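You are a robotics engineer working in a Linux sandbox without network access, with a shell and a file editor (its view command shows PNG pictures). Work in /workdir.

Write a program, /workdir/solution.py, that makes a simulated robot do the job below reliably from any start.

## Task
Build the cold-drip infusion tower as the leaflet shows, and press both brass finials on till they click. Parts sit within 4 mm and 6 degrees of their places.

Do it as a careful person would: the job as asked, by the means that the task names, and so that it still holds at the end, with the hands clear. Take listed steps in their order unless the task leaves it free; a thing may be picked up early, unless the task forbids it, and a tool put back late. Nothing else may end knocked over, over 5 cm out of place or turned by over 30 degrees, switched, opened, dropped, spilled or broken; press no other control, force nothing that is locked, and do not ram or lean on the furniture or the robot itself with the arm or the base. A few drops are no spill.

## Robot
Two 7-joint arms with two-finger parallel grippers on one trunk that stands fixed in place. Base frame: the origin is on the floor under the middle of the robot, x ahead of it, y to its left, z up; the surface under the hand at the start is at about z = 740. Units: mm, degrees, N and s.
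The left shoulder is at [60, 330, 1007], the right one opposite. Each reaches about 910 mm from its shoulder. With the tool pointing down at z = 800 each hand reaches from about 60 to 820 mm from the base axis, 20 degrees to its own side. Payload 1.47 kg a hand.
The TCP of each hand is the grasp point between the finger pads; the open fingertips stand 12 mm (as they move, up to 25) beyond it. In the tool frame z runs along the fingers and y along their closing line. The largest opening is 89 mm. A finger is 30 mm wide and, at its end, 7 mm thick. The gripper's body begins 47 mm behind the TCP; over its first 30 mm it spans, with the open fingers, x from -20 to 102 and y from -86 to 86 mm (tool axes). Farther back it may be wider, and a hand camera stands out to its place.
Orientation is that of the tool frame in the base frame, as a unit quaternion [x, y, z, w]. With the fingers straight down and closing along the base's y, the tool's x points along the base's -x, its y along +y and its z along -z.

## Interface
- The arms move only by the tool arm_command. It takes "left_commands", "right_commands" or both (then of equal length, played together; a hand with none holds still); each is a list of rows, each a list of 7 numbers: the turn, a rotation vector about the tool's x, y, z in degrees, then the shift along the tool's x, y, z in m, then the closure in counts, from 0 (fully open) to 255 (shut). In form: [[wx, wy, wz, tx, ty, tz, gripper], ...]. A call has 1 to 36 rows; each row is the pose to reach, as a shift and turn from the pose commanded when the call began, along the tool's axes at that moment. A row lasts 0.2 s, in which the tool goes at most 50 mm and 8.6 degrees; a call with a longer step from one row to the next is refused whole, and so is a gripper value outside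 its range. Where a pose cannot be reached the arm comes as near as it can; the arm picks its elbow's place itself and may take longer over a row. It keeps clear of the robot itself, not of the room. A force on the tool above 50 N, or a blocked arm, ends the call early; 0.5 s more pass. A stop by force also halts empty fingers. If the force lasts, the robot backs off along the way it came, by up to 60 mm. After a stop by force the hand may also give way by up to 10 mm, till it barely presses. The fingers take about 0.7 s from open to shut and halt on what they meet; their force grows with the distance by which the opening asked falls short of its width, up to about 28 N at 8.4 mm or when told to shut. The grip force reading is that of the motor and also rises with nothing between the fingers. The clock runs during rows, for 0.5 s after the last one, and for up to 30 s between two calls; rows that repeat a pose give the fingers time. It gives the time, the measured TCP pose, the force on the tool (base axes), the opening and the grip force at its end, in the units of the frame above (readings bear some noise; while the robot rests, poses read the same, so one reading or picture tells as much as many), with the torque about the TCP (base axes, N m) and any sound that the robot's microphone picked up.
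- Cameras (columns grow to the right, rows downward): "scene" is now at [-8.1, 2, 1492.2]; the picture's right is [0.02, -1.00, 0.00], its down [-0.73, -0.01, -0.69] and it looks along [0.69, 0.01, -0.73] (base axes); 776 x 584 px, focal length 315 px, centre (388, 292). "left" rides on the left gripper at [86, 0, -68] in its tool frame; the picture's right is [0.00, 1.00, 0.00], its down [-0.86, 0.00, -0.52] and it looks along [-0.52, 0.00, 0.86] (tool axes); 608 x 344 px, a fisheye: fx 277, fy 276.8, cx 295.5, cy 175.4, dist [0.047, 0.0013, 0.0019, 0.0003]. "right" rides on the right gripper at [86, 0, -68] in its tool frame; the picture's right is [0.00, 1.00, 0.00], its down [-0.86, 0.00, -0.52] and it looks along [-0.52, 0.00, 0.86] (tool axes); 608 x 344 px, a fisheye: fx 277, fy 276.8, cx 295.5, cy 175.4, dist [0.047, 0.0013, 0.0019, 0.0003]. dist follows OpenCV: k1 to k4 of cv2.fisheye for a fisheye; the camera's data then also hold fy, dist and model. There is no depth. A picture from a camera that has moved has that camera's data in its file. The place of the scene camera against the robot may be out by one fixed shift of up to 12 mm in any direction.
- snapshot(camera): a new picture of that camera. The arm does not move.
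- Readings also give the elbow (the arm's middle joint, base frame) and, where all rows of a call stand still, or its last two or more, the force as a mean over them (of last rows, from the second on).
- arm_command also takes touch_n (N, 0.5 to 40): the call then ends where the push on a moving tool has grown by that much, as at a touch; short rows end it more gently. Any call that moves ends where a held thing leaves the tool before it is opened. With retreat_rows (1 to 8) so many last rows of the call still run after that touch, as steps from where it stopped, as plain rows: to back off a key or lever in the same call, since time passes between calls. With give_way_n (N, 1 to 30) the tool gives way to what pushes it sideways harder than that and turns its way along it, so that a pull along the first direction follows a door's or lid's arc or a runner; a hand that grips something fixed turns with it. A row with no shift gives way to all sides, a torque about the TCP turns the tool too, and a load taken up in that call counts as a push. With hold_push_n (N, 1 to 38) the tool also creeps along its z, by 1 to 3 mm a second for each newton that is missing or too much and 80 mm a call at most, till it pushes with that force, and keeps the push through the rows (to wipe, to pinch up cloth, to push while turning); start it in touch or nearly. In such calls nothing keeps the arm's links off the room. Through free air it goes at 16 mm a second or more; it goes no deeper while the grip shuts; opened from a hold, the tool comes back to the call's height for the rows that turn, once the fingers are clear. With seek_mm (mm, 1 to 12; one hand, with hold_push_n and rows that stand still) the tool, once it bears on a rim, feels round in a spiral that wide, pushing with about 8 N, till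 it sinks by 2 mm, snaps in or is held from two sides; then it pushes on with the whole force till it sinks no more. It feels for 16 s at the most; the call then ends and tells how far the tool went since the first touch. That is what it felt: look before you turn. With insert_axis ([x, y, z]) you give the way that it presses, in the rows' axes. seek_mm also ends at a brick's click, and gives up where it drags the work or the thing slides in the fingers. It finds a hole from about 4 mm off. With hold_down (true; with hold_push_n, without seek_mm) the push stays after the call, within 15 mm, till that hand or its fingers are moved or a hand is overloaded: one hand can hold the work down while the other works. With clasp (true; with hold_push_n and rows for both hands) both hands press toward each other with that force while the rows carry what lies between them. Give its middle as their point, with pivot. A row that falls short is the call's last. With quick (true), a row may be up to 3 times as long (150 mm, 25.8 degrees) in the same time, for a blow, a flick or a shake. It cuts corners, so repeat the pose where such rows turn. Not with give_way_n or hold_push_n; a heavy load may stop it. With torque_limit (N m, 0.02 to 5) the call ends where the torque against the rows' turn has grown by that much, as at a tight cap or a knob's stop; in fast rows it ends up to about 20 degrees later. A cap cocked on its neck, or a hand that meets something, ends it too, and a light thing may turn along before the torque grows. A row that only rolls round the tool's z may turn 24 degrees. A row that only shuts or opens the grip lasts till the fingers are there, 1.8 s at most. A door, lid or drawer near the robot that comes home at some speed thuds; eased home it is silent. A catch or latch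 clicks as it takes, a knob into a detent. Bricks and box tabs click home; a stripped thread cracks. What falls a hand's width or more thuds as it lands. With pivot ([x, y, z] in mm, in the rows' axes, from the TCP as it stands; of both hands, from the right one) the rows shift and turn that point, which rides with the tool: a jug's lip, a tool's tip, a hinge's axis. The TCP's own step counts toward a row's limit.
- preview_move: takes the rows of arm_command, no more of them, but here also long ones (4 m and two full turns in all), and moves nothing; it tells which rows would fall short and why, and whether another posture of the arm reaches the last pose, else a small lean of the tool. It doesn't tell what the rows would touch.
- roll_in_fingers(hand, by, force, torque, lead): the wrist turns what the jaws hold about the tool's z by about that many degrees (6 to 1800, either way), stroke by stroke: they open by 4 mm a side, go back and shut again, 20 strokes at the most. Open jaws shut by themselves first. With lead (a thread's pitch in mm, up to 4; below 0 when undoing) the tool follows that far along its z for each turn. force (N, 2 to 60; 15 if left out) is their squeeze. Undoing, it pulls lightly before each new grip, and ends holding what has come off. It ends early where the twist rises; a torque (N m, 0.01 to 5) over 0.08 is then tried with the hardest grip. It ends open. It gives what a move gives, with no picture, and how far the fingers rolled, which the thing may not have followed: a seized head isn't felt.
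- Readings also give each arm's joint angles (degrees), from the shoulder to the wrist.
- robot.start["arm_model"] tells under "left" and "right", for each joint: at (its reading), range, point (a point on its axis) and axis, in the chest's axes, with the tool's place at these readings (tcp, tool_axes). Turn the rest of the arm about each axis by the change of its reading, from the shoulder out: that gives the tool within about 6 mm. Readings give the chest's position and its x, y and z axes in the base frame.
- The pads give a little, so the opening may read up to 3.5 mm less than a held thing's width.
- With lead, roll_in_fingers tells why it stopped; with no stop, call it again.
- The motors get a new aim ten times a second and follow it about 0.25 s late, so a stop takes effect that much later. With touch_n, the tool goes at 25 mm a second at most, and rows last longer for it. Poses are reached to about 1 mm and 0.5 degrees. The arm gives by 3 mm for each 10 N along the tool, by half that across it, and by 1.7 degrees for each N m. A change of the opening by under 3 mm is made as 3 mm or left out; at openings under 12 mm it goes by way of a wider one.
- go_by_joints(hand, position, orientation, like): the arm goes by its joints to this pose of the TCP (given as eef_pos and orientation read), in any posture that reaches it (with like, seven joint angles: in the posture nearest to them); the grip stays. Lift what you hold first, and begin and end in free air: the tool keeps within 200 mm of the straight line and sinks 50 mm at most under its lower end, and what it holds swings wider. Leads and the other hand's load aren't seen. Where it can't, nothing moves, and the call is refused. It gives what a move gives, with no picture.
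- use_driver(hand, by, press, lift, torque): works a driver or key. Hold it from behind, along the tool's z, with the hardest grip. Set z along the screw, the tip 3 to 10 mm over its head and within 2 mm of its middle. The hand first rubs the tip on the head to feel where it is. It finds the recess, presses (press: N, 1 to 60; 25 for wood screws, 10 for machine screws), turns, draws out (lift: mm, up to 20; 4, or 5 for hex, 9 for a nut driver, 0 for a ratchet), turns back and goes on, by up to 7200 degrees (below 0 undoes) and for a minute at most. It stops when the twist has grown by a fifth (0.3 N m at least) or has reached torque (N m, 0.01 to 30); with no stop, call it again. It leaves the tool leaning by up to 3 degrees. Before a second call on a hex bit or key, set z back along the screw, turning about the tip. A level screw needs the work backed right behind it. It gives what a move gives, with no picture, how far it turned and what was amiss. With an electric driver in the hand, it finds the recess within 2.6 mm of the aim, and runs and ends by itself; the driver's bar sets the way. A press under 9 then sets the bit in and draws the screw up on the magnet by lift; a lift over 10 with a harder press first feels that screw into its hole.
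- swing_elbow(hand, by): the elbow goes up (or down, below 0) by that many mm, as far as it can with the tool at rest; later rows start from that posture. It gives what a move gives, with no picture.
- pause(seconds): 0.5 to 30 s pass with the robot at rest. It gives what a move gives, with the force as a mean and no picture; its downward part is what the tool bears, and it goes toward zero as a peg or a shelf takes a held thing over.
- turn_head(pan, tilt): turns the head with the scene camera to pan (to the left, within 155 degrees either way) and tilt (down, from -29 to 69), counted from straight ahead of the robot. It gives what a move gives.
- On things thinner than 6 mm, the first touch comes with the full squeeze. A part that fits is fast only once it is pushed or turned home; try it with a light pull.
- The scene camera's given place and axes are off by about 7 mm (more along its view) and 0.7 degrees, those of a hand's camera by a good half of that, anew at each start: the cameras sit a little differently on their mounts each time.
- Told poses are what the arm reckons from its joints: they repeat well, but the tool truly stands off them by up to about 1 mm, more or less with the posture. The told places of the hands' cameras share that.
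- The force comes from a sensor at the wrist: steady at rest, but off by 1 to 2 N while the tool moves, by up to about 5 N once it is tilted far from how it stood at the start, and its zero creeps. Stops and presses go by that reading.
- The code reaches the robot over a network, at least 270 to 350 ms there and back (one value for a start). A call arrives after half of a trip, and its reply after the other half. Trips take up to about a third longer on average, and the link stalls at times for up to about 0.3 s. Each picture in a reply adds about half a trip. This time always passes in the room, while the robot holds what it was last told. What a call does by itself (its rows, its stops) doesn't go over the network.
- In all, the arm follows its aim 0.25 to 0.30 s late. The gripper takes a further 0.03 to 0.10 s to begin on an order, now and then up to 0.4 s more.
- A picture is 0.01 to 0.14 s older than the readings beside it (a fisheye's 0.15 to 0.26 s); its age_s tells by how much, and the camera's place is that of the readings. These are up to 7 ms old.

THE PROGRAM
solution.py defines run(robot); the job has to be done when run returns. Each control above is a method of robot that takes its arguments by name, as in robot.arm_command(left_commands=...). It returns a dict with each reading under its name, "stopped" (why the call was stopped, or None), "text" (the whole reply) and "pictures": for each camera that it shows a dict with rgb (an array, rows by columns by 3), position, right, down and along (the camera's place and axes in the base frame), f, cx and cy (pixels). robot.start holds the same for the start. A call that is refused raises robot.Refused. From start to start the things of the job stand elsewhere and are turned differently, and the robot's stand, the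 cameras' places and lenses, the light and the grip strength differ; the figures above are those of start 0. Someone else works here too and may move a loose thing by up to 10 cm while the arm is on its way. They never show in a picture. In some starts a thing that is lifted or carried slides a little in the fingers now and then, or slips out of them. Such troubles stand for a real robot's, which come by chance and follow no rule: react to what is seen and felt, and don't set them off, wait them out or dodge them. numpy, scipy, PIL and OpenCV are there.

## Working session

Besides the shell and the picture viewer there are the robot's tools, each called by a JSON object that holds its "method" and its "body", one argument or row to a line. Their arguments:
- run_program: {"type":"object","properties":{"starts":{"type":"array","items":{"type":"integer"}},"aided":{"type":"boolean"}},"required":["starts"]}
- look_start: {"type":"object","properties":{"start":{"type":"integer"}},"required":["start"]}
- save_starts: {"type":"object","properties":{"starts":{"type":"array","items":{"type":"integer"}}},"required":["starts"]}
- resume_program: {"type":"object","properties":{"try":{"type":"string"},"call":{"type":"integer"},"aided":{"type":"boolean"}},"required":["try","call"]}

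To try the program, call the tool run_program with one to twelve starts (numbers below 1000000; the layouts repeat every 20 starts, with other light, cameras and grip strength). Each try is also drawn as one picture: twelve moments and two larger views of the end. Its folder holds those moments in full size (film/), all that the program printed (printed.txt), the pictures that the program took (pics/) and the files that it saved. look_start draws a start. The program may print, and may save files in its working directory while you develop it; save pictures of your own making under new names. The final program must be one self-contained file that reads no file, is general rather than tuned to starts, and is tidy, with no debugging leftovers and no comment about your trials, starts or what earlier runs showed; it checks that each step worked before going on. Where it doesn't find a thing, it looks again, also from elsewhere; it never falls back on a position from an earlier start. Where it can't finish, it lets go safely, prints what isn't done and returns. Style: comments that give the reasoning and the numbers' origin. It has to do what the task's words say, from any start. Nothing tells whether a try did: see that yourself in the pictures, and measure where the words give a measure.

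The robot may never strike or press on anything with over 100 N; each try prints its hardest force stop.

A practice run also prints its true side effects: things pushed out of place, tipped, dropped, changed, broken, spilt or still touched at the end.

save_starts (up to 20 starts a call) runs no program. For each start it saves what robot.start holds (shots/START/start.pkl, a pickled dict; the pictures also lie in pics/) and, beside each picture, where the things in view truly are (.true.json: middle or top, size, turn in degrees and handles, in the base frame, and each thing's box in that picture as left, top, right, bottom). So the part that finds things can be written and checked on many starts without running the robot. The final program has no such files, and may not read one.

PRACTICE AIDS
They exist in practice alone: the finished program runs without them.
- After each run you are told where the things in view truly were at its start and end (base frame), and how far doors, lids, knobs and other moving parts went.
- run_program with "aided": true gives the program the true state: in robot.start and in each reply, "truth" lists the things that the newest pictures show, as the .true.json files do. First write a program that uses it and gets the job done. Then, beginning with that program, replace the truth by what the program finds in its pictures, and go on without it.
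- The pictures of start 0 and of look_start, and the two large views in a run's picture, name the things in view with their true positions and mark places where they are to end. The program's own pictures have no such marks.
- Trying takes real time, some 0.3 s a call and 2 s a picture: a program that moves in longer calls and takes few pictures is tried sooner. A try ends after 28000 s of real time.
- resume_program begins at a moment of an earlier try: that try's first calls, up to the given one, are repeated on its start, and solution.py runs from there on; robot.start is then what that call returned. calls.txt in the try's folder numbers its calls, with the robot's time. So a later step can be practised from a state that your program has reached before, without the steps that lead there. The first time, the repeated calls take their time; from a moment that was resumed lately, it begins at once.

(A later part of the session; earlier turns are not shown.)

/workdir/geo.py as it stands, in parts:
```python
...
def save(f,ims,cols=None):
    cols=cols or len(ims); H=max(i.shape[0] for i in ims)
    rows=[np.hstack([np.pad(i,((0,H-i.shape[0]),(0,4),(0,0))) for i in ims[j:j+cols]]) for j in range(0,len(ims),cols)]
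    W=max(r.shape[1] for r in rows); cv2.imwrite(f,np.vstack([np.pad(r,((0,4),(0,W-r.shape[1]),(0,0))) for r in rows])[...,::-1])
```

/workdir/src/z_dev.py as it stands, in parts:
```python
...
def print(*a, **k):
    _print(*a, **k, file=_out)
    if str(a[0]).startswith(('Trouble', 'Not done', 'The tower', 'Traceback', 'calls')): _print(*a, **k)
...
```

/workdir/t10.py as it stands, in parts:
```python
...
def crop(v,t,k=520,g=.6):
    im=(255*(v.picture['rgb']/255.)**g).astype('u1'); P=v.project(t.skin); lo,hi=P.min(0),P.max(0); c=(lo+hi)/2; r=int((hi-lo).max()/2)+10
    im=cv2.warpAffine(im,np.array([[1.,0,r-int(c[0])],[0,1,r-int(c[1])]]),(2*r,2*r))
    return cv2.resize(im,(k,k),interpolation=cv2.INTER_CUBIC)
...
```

```bash
cd /workdir; cmp solution.py old/final_c.py && echo same; python3 - <<'E'
import glob
from PIL import Image, ImageDraw
out=Image.new('RGB',(1600,1200))
for k,d in enumerate(sorted(glob.glob('runs/041_*'))):
    im=Image.open(sorted(glob.glob(d+'/film/*.png'))[-1]); w,h=im.size
    c=im.crop((int(w*.28),int(h*.12),int(w*.72),int(h*.12)+int(w*.44))).resize((400,400),Image.LANCZOS)
    ImageDraw.Draw(c).text((4,4),d[-3:],fill='yellow'); out.paste(c,(k%4*400,k//4*400))
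out.save('v/ends041.png')
def sheet(files,name,cols=3):
    o=Image.new('RGB',(608*cols,344*((len(files)+cols-1)//cols)))
    for k,f in enumerate(files):
        im=Image.open(f).convert('RGB').resize((608,344)); ImageDraw.Draw(im).text((4,4),f.split('/')[-1],fill='yellow'); o.paste(im,(k%cols*608,k//cols*344))
    o.save(name)
sheet(sorted(glob.glob('runs/041_start287/pics/*.png'))[-12:],'v/last287.png')
print(len(glob.glob('runs/041_start285/pics/*.png')))
E
awk '{printf "%s:%s:%s ", $1,$2,substr($4,1,3)}' runs/041_start285/calls.txt | fold -w 220 | sed -n 1,40p; grep -v "go_by_joints$\|snapshot$\|arm_command$" runs/041_start285/calls.txt | head
```

```text
same
111
1:3.7:go_ 2:5.2:go_ 3:5.5:sna 4:7.3:go_ 5:7.7:sna 6:10.0:go_ 7:10.4:sna 8:14.4:go_ 9:14.8:sna 10:17.2:go_ 11:17.5:sna 12:19.0:go_ 13:19.3:sna 14:20.9:go_ 15:21.2:sna 16:24.0:go_ 17:27.6:go_ 18:28.0:sna 19:29.5:go_ 20:29.
8:sna 21:32.3:go_ 22:32.6:sna 23:36.5:go_ 24:36.9:sna 25:39.2:go_ 26:39.5:sna 27:41.0:go_ 28:41.4:sna 29:43.0:go_ 30:43.4:sna 31:73.1:arm 32:75.2:go_ 33:75.5:sna 34:79.8:arm 35:80.2:sna 36:82.2:arm 37:84.5:arm 38:86.3:pa
u 39:87.7:go_ 40:88.1:sna 41:90.3:go_ 42:90.7:sna 43:93.5:arm 44:97.9:arm 45:99.5:arm 46:101.6:arm 47:101.9:sna 48:108.8:go_ 49:110.5:arm 50:113.1:go_ 51:115.7:go_ 52:116.0:sna 53:117.6:go_ 54:118.0:sna 55:120.2:go_ 56:1
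20.6:sna 57:124.7:go_ 58:125.0:sna 59:127.5:go_ 60:127.9:sna 61:129.5:go_ 62:129.8:sna 63:131.6:go_ 64:131.9:sna 65:134.7:go_ 66:138.2:go_ 67:138.6:sna 68:140.2:go_ 69:140.7:sna 70:142.9:go_ 71:143.2:sna 72:147.3:go_ 73:
147.6:sna 74:149.9:go_ 75:150.3:sna 76:151.8:go_ 77:152.1:sna 78:153.9:go_ 79:154.2:sna 80:179.7:arm 81:182.0:go_ 82:182.3:sna 83:186.4:arm 84:186.7:sna 85:188.6:arm 86:190.6:arm 87:190.9:sna 88:193.7:go_ 89:195.3:go_ 90
:195.6:sna 91:197.8:arm 92:201.1:arm 93:203.6:arm 94:205.7:arm 95:206.0:sna 96:221.9:arm 97:223.2:go_ 98:224.5:go_ 99:224.9:sna 100:228.9:arm 101:229.2:sna 102:231.0:arm 103:233.1:arm 104:233.4:sna 105:237.5:go_ 106:240.
3:go_ 107:240.7:sna 108:243.7:arm 109:247.8:arm 110:249.5:arm 111:252.3:pau 112:254.4:arm 113:254.7:sna 114:262.0:go_ 115:263.8:arm 116:267.0:go_ 117:267.3:sna 118:272.2:arm 119:272.5:sna 120:274.6:arm 121:276.6:arm 122:
277.0:sna 123:279.0:go_ 124:281.4:go_ 125:281.8:sna 126:284.1:arm 127:288.4:arm 128:290.0:arm 129:292.0:arm 130:292.3:sna 131:296.5:arm 132:298.3:go_ 133:299.8:go_ 134:300.1:sna 135:304.2:arm 136:304.5:sna 137:306.5:arm 
138:308.6:arm 139:308.9:sna 140:312.3:go_ 141:314.1:go_ 142:316.1:go_ 143:316.5:sna 144:318.8:arm 145:322.9:arm 146:324.5:arm 147:326.6:arm 148:326.9:sna 149:330.6:go_ 150:332.4:arm 151:335.2:go_ 152:336.4:go_ 153:336.7:
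sna 154:341.6:arm 155:342.0:sna 156:344.4:arm 157:346.6:arm 158:347.7:go_ 159:348.0:sna 160:351.2:arm 161:352.5:go_ 162:352.8:sna 163:357.5:arm 164:357.8:sna 165:359.6:arm 166:361.7:arm 167:362.1:sna 168:364.2:go_ 169:36
5.5:go_ 170:365.8:sna 171:368.3:arm 172:372.9:arm 173:374.5:arm 174:376.6:arm 175:376.9:sna 176:379.7:arm 177:381.8:go_ 178:383.1:go_ 179:383.4:sna 180:388.8:arm 181:389.1:sna 182:391.1:arm 183:393.1:arm 184:393.4:sna 18
5:395.4:go_ 186:396.6:go_ 187:396.9:sna 188:399.1:arm 189:405.7:arm 190:407.3:arm 191:409.3:arm 192:409.6:sna 193:412.8:go_ 194:414.4:arm 195:416.4:go_ 196:419.0:go_ 197:419.2:sna 198:424.2:arm 199:424.5:sna 200:426.6:ar
m 201:428.6:arm 202:428.9:sna 203:431.9:go_ 204:433.1:go_ 205:433.4:sna 206:435.6:arm 207:442.7:arm 208:444.4:arm 209:446.4:arm 210:446.7:sna 211:450.9:go_ 212:452.6:arm 213:455.4:go_ 214:458.2:go_ 215:458.6:sna 216:462.
6:arm 217:462.9:sna 218:464.8:arm 219:466.9:arm 220:467.3:sna 221:469.9:go_ 222:472.2:go_ 223:472.5:sna 224:475.1:arm 225:479.2:arm 226:480.9:arm 227:483.1:arm 228:483.4:sna 229:487.0:go_ 230:488.6:arm 231:491.8:go_ 232:
492.2:sna 233:496.3:arm 234:496.6:sna 235:499.2:arm 236:501.3:arm 237:501.7:sna 238:504.1:go_ 239:505.4:go_ 240:505.7:sna 241:508.0:arm 242:512.5:arm 243:514.1:arm 244:516.3:arm 245:516.6:sna 246:519.9:go_ 247:521.8:arm 
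248:524.0:go_ 249:526.9:go_ 250:527.2:sna 251:533.0:arm 252:533.3:sna 253:535.2:arm 254:537.3:arm 255:537.6:sna 256:540.3:go_ 257:541.7:go_ 258:542.1:sna 259:544.6:arm 260:549.2:arm 261:550.8:arm 262:552.9:arm 263:553.2:
sna 264:556.9:arm 265:559.5:go_ 266:562.1:go_ 267:562.4:sna 268:566.5:arm 269:566.8:sna 270:568.8:arm 271:570.8:arm 272:571.2:sna 273:574.1:go_ 274:578.3:go_ 275:578.6:sna 276:580.8:arm 277:584.6:arm 278:586.3:arm 279:58
8.5:arm 280:588.9:sna 281:591.2:arm 282:594.0:go_ 283:596.1:go_ 284:596.4:sna 285:599.0:arm 286:600.9:arm 287:603.8:arm 288:605.3:arm 289:606.8:arm 290:608.2:arm 291:609.9:arm 292:611.7:arm 293:614.3:arm 294:616.6:go_ 29
5:619.3:go_ 296:619.7:sna 297:623.6:arm 298:623.9:sna 299:625.7:arm 300:627.6:arm 301:629.7:arm 302:630.0:sna 303:635.1:go_ 304:637.4:go_ 305:637.7:sna 306:640.6:arm 307:644.5:arm 308:646.2:arm 309:648.4:arm 310:648.8:sn
a 311:651.2:arm 312:653.6:go_ 313:655.7:go_ 314:656.1:sna 315:658.6:arm 316:660.5:arm 317:663.3:arm 318:664.8:arm 319:666.3:arm 320:667.8:arm 321:669.2:arm 322:671.0:arm 323:672.9:arm 324:675.9:go_ 325:677.7:arm 326:680.
4:go_ 327:683.0:go_ 328:684.7:go_ 329:685.0:sna 330:690.6:arm 331:690.9:sna 332:693.0:arm 333:695.0:arm 334:695.4:sna 335:697.7:go_ 336:699.0:go_ 337:699.4:sna 338:701.6:arm 339:707.4:arm 340:709.0:arm 341:711.1:arm 342:
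711.5:sna 343:714.9:go_ 344:716.8:arm 345:719.6:go_ 346:719.9:sna 347:724.2:arm 348:724.6:sna 349:726.6:arm 350:728.6:arm 351:729.0:sna 352:732.4:go_ 353:733.8:go_ 354:734.2:sna 355:737.3:arm 356:740.6:arm 357:742.3:arm 
358:744.3:arm 359:744.6:sna 360:747.2:go_ 38 86.3 s pause
111 252.3 s pause
```

View /workdir/v/ends041.png

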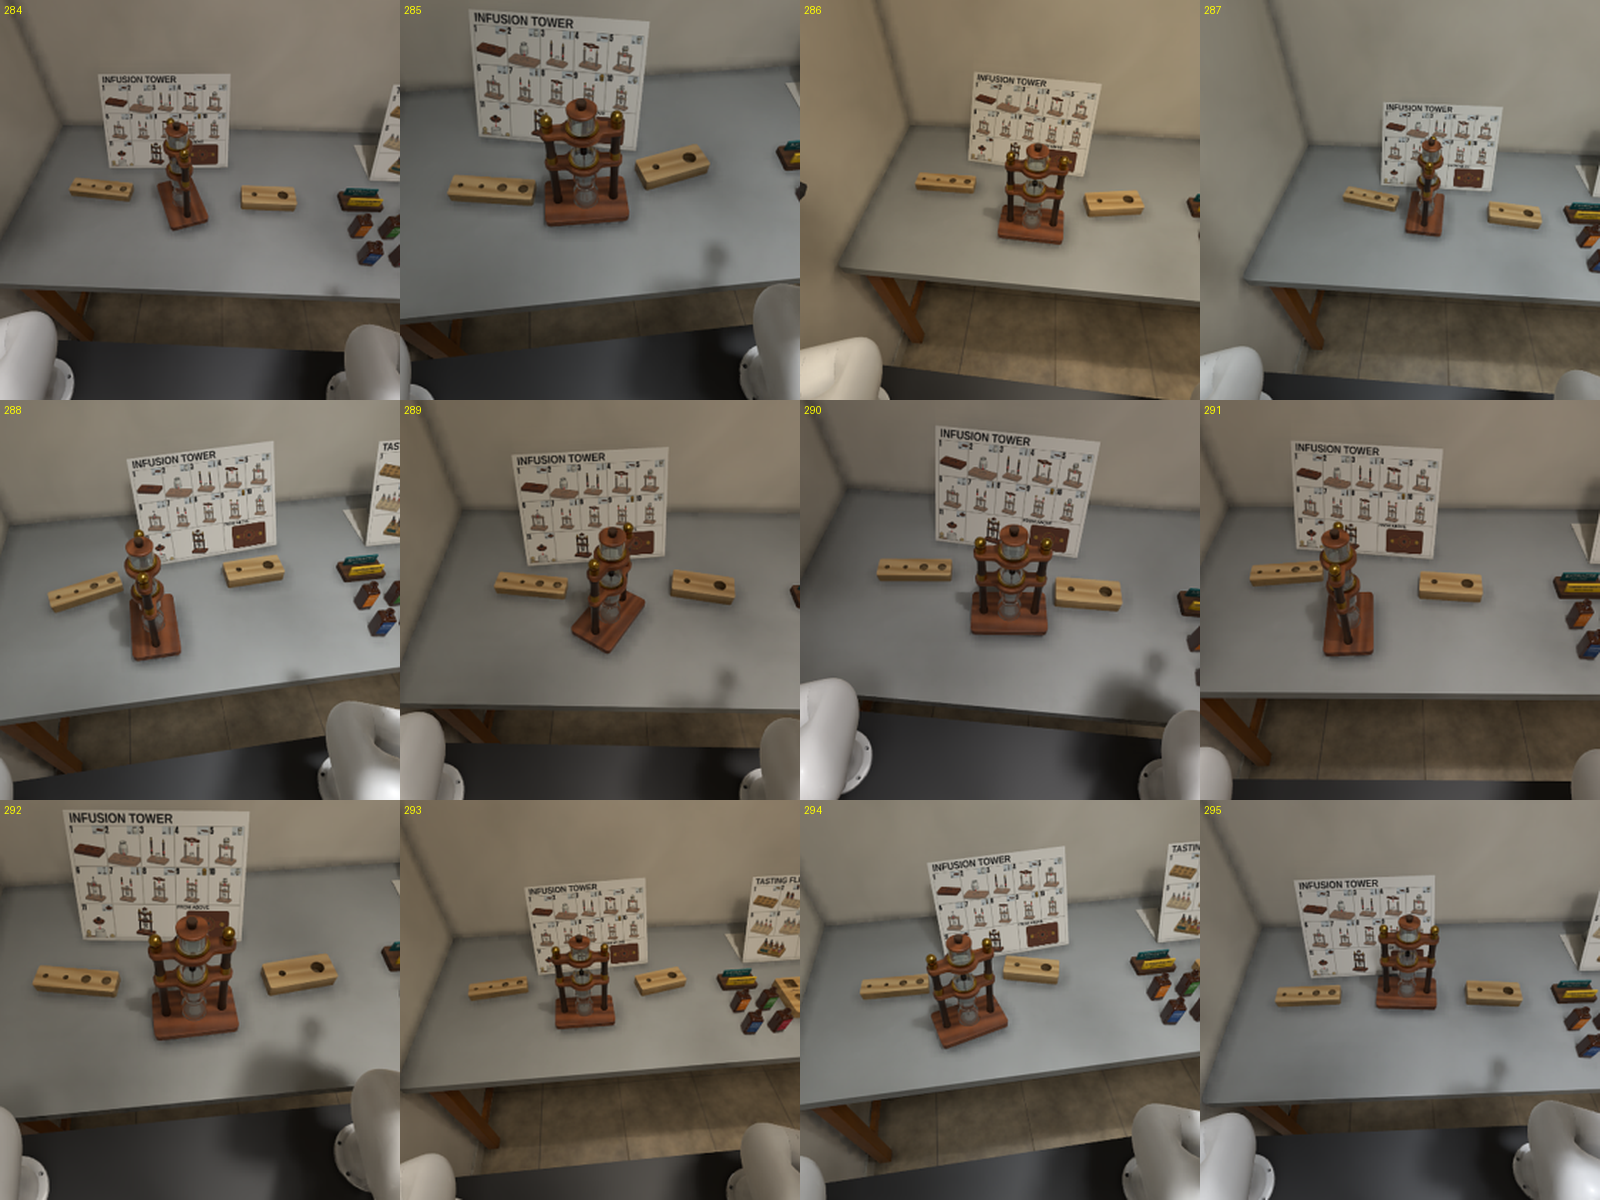

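View /workdir/v/last287.png

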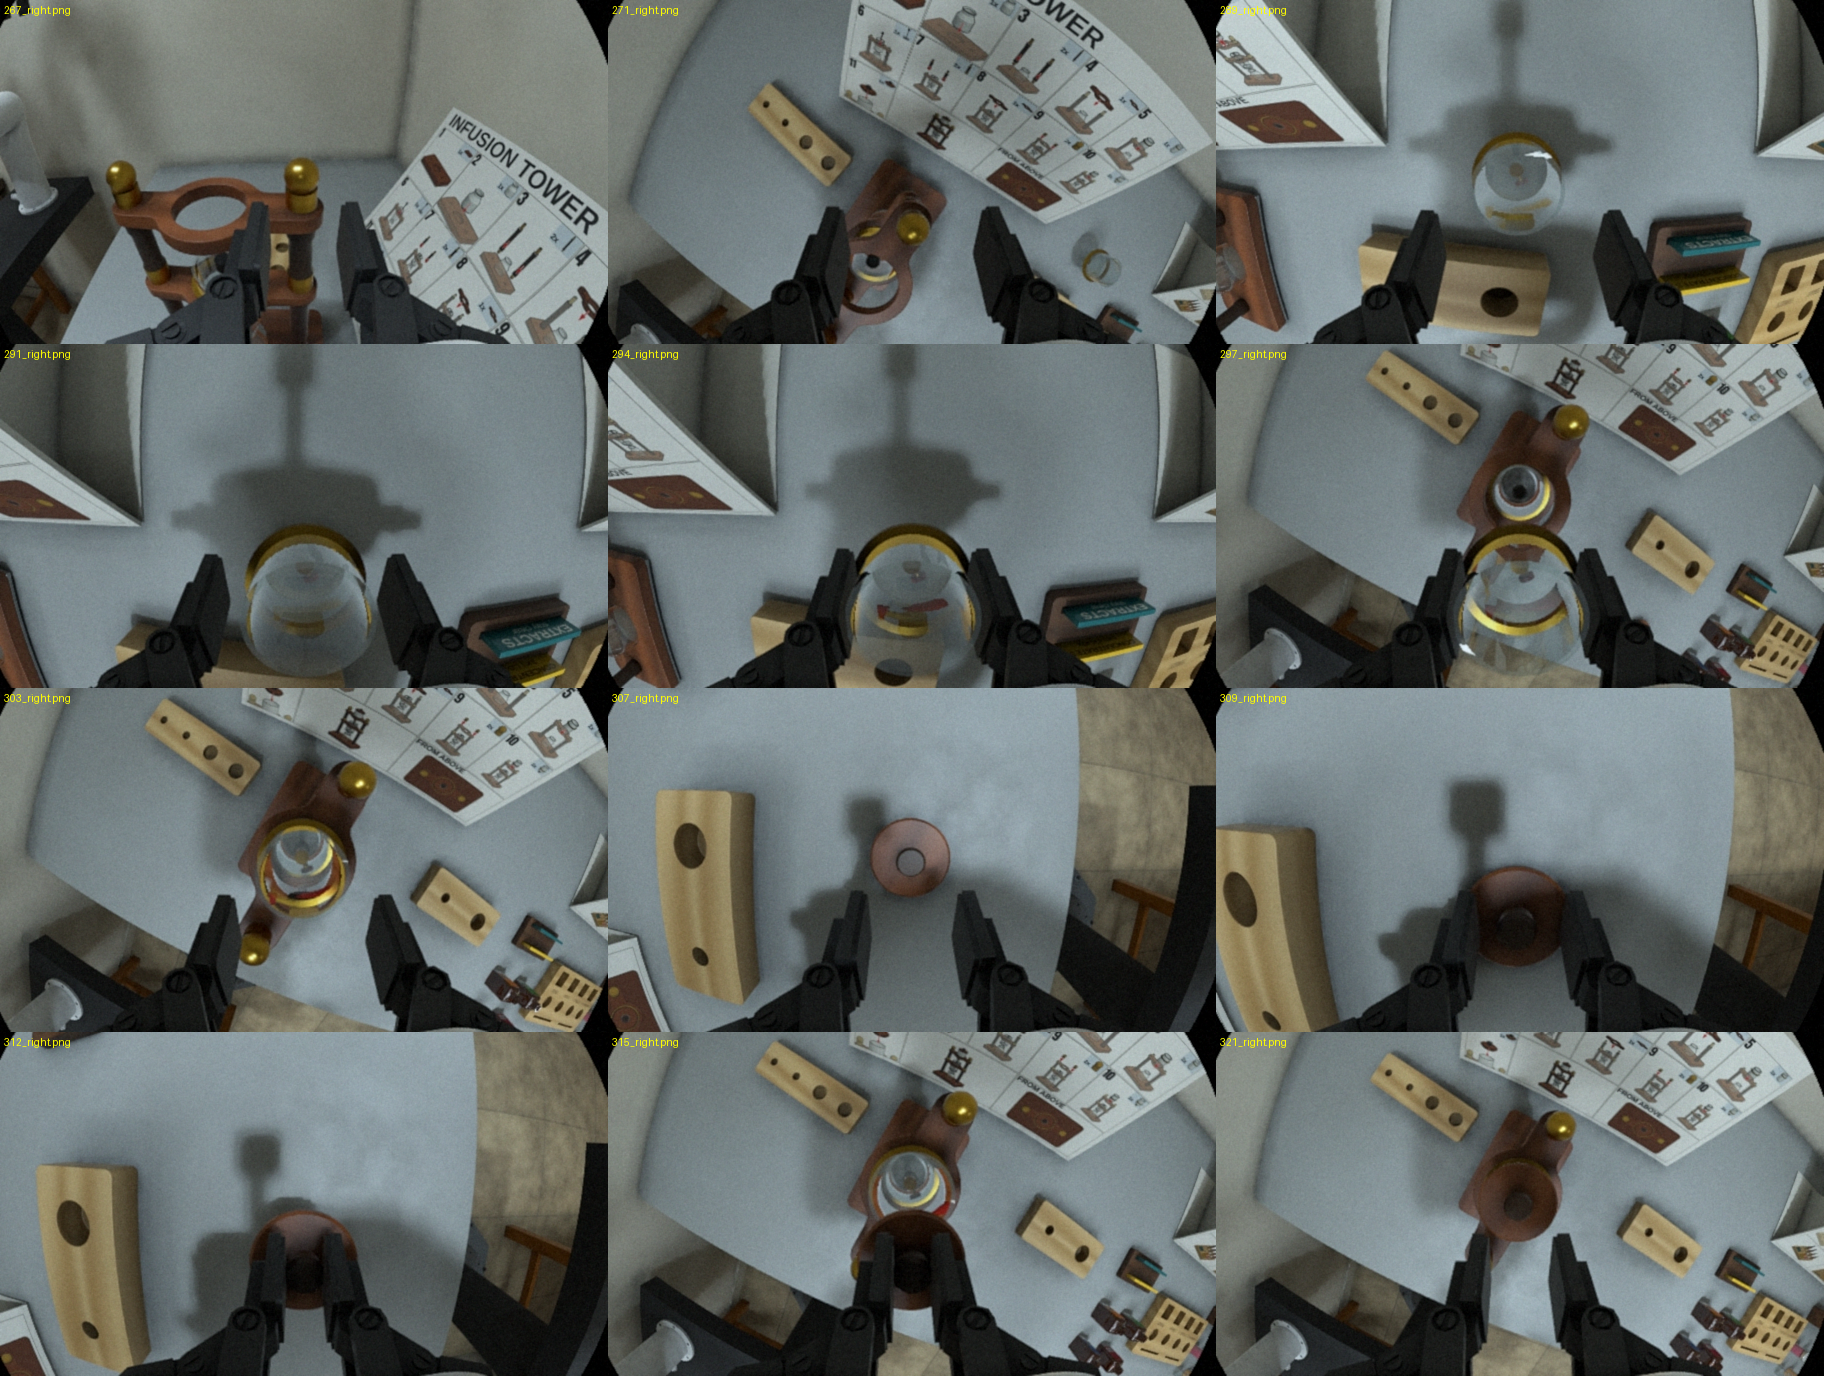

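```bash
cd /workdir; python3 - <<'E'
import glob
from PIL import Image, ImageDraw
fs=sorted(glob.glob('runs/041_start285/pics/*.png')); print([f.split('/')[-1] for f in fs[12:40]])
hand=[f for f in fs if not f.split('/')[-1].startswith('000')]
files=hand[14:18]+hand[32:37]
o=Image.new('RGB',(608*3,344*3))
for k,f in enumerate(files):
    im=Image.open(f).convert('RGB').resize((608,344)); ImageDraw.Draw(im).text((4,4),f.split('/')[-1],fill='yellow'); o.paste(im,(k%3*608,k//3*344))
o.save('v/slip285.png')
E
```

```text
['027_right.png', '030_right.png', '032_right.png', '034_right.png', '037_right.png', '041_right.png', '044_right.png', '050_right.png', '052_right.png', '059_right.png', '066_left.png', '068_left.png', '070_left.png', '073_left.png', '075_left.png', '077_left.png', '080_left.png', '083_right.png', '086_right.png', '088_right.png', '091_right.png', '093_right.png', '095_right.png', '097_right.png', '101_right.png', '103_right.png', '107_right.png', '110_right.png']
```

View /workdir/v/slip285.png

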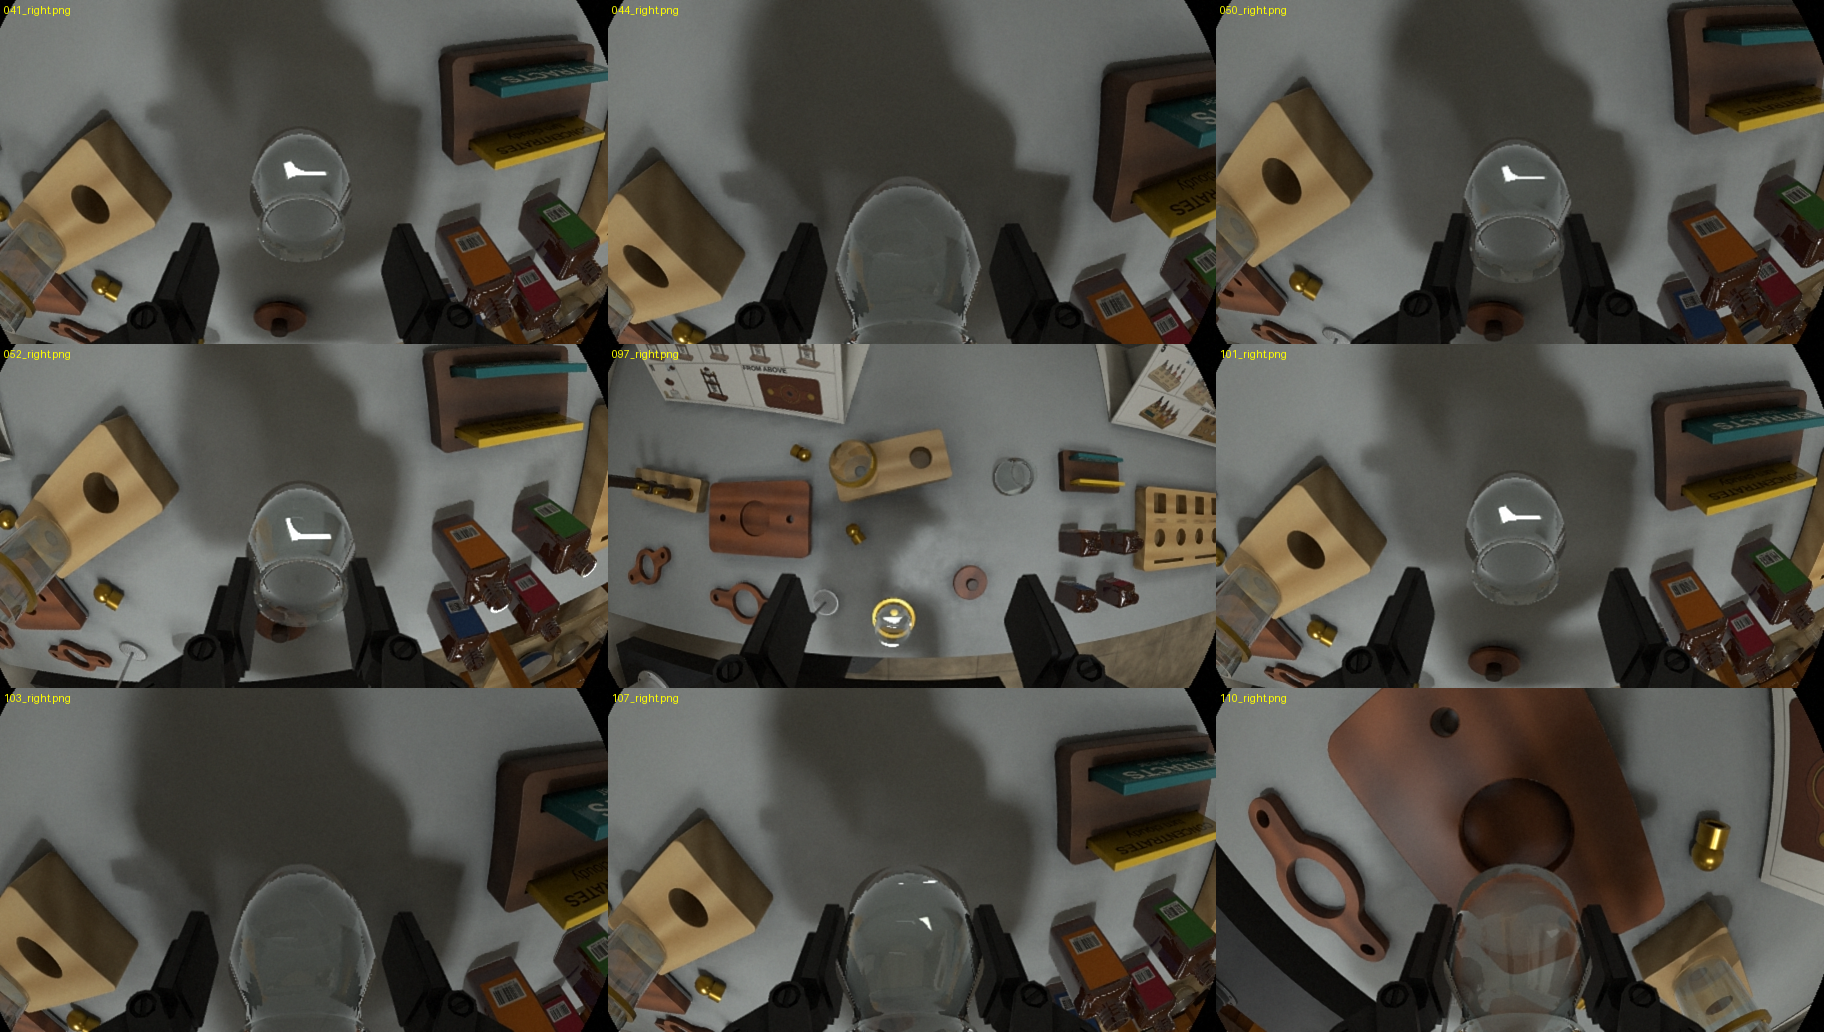

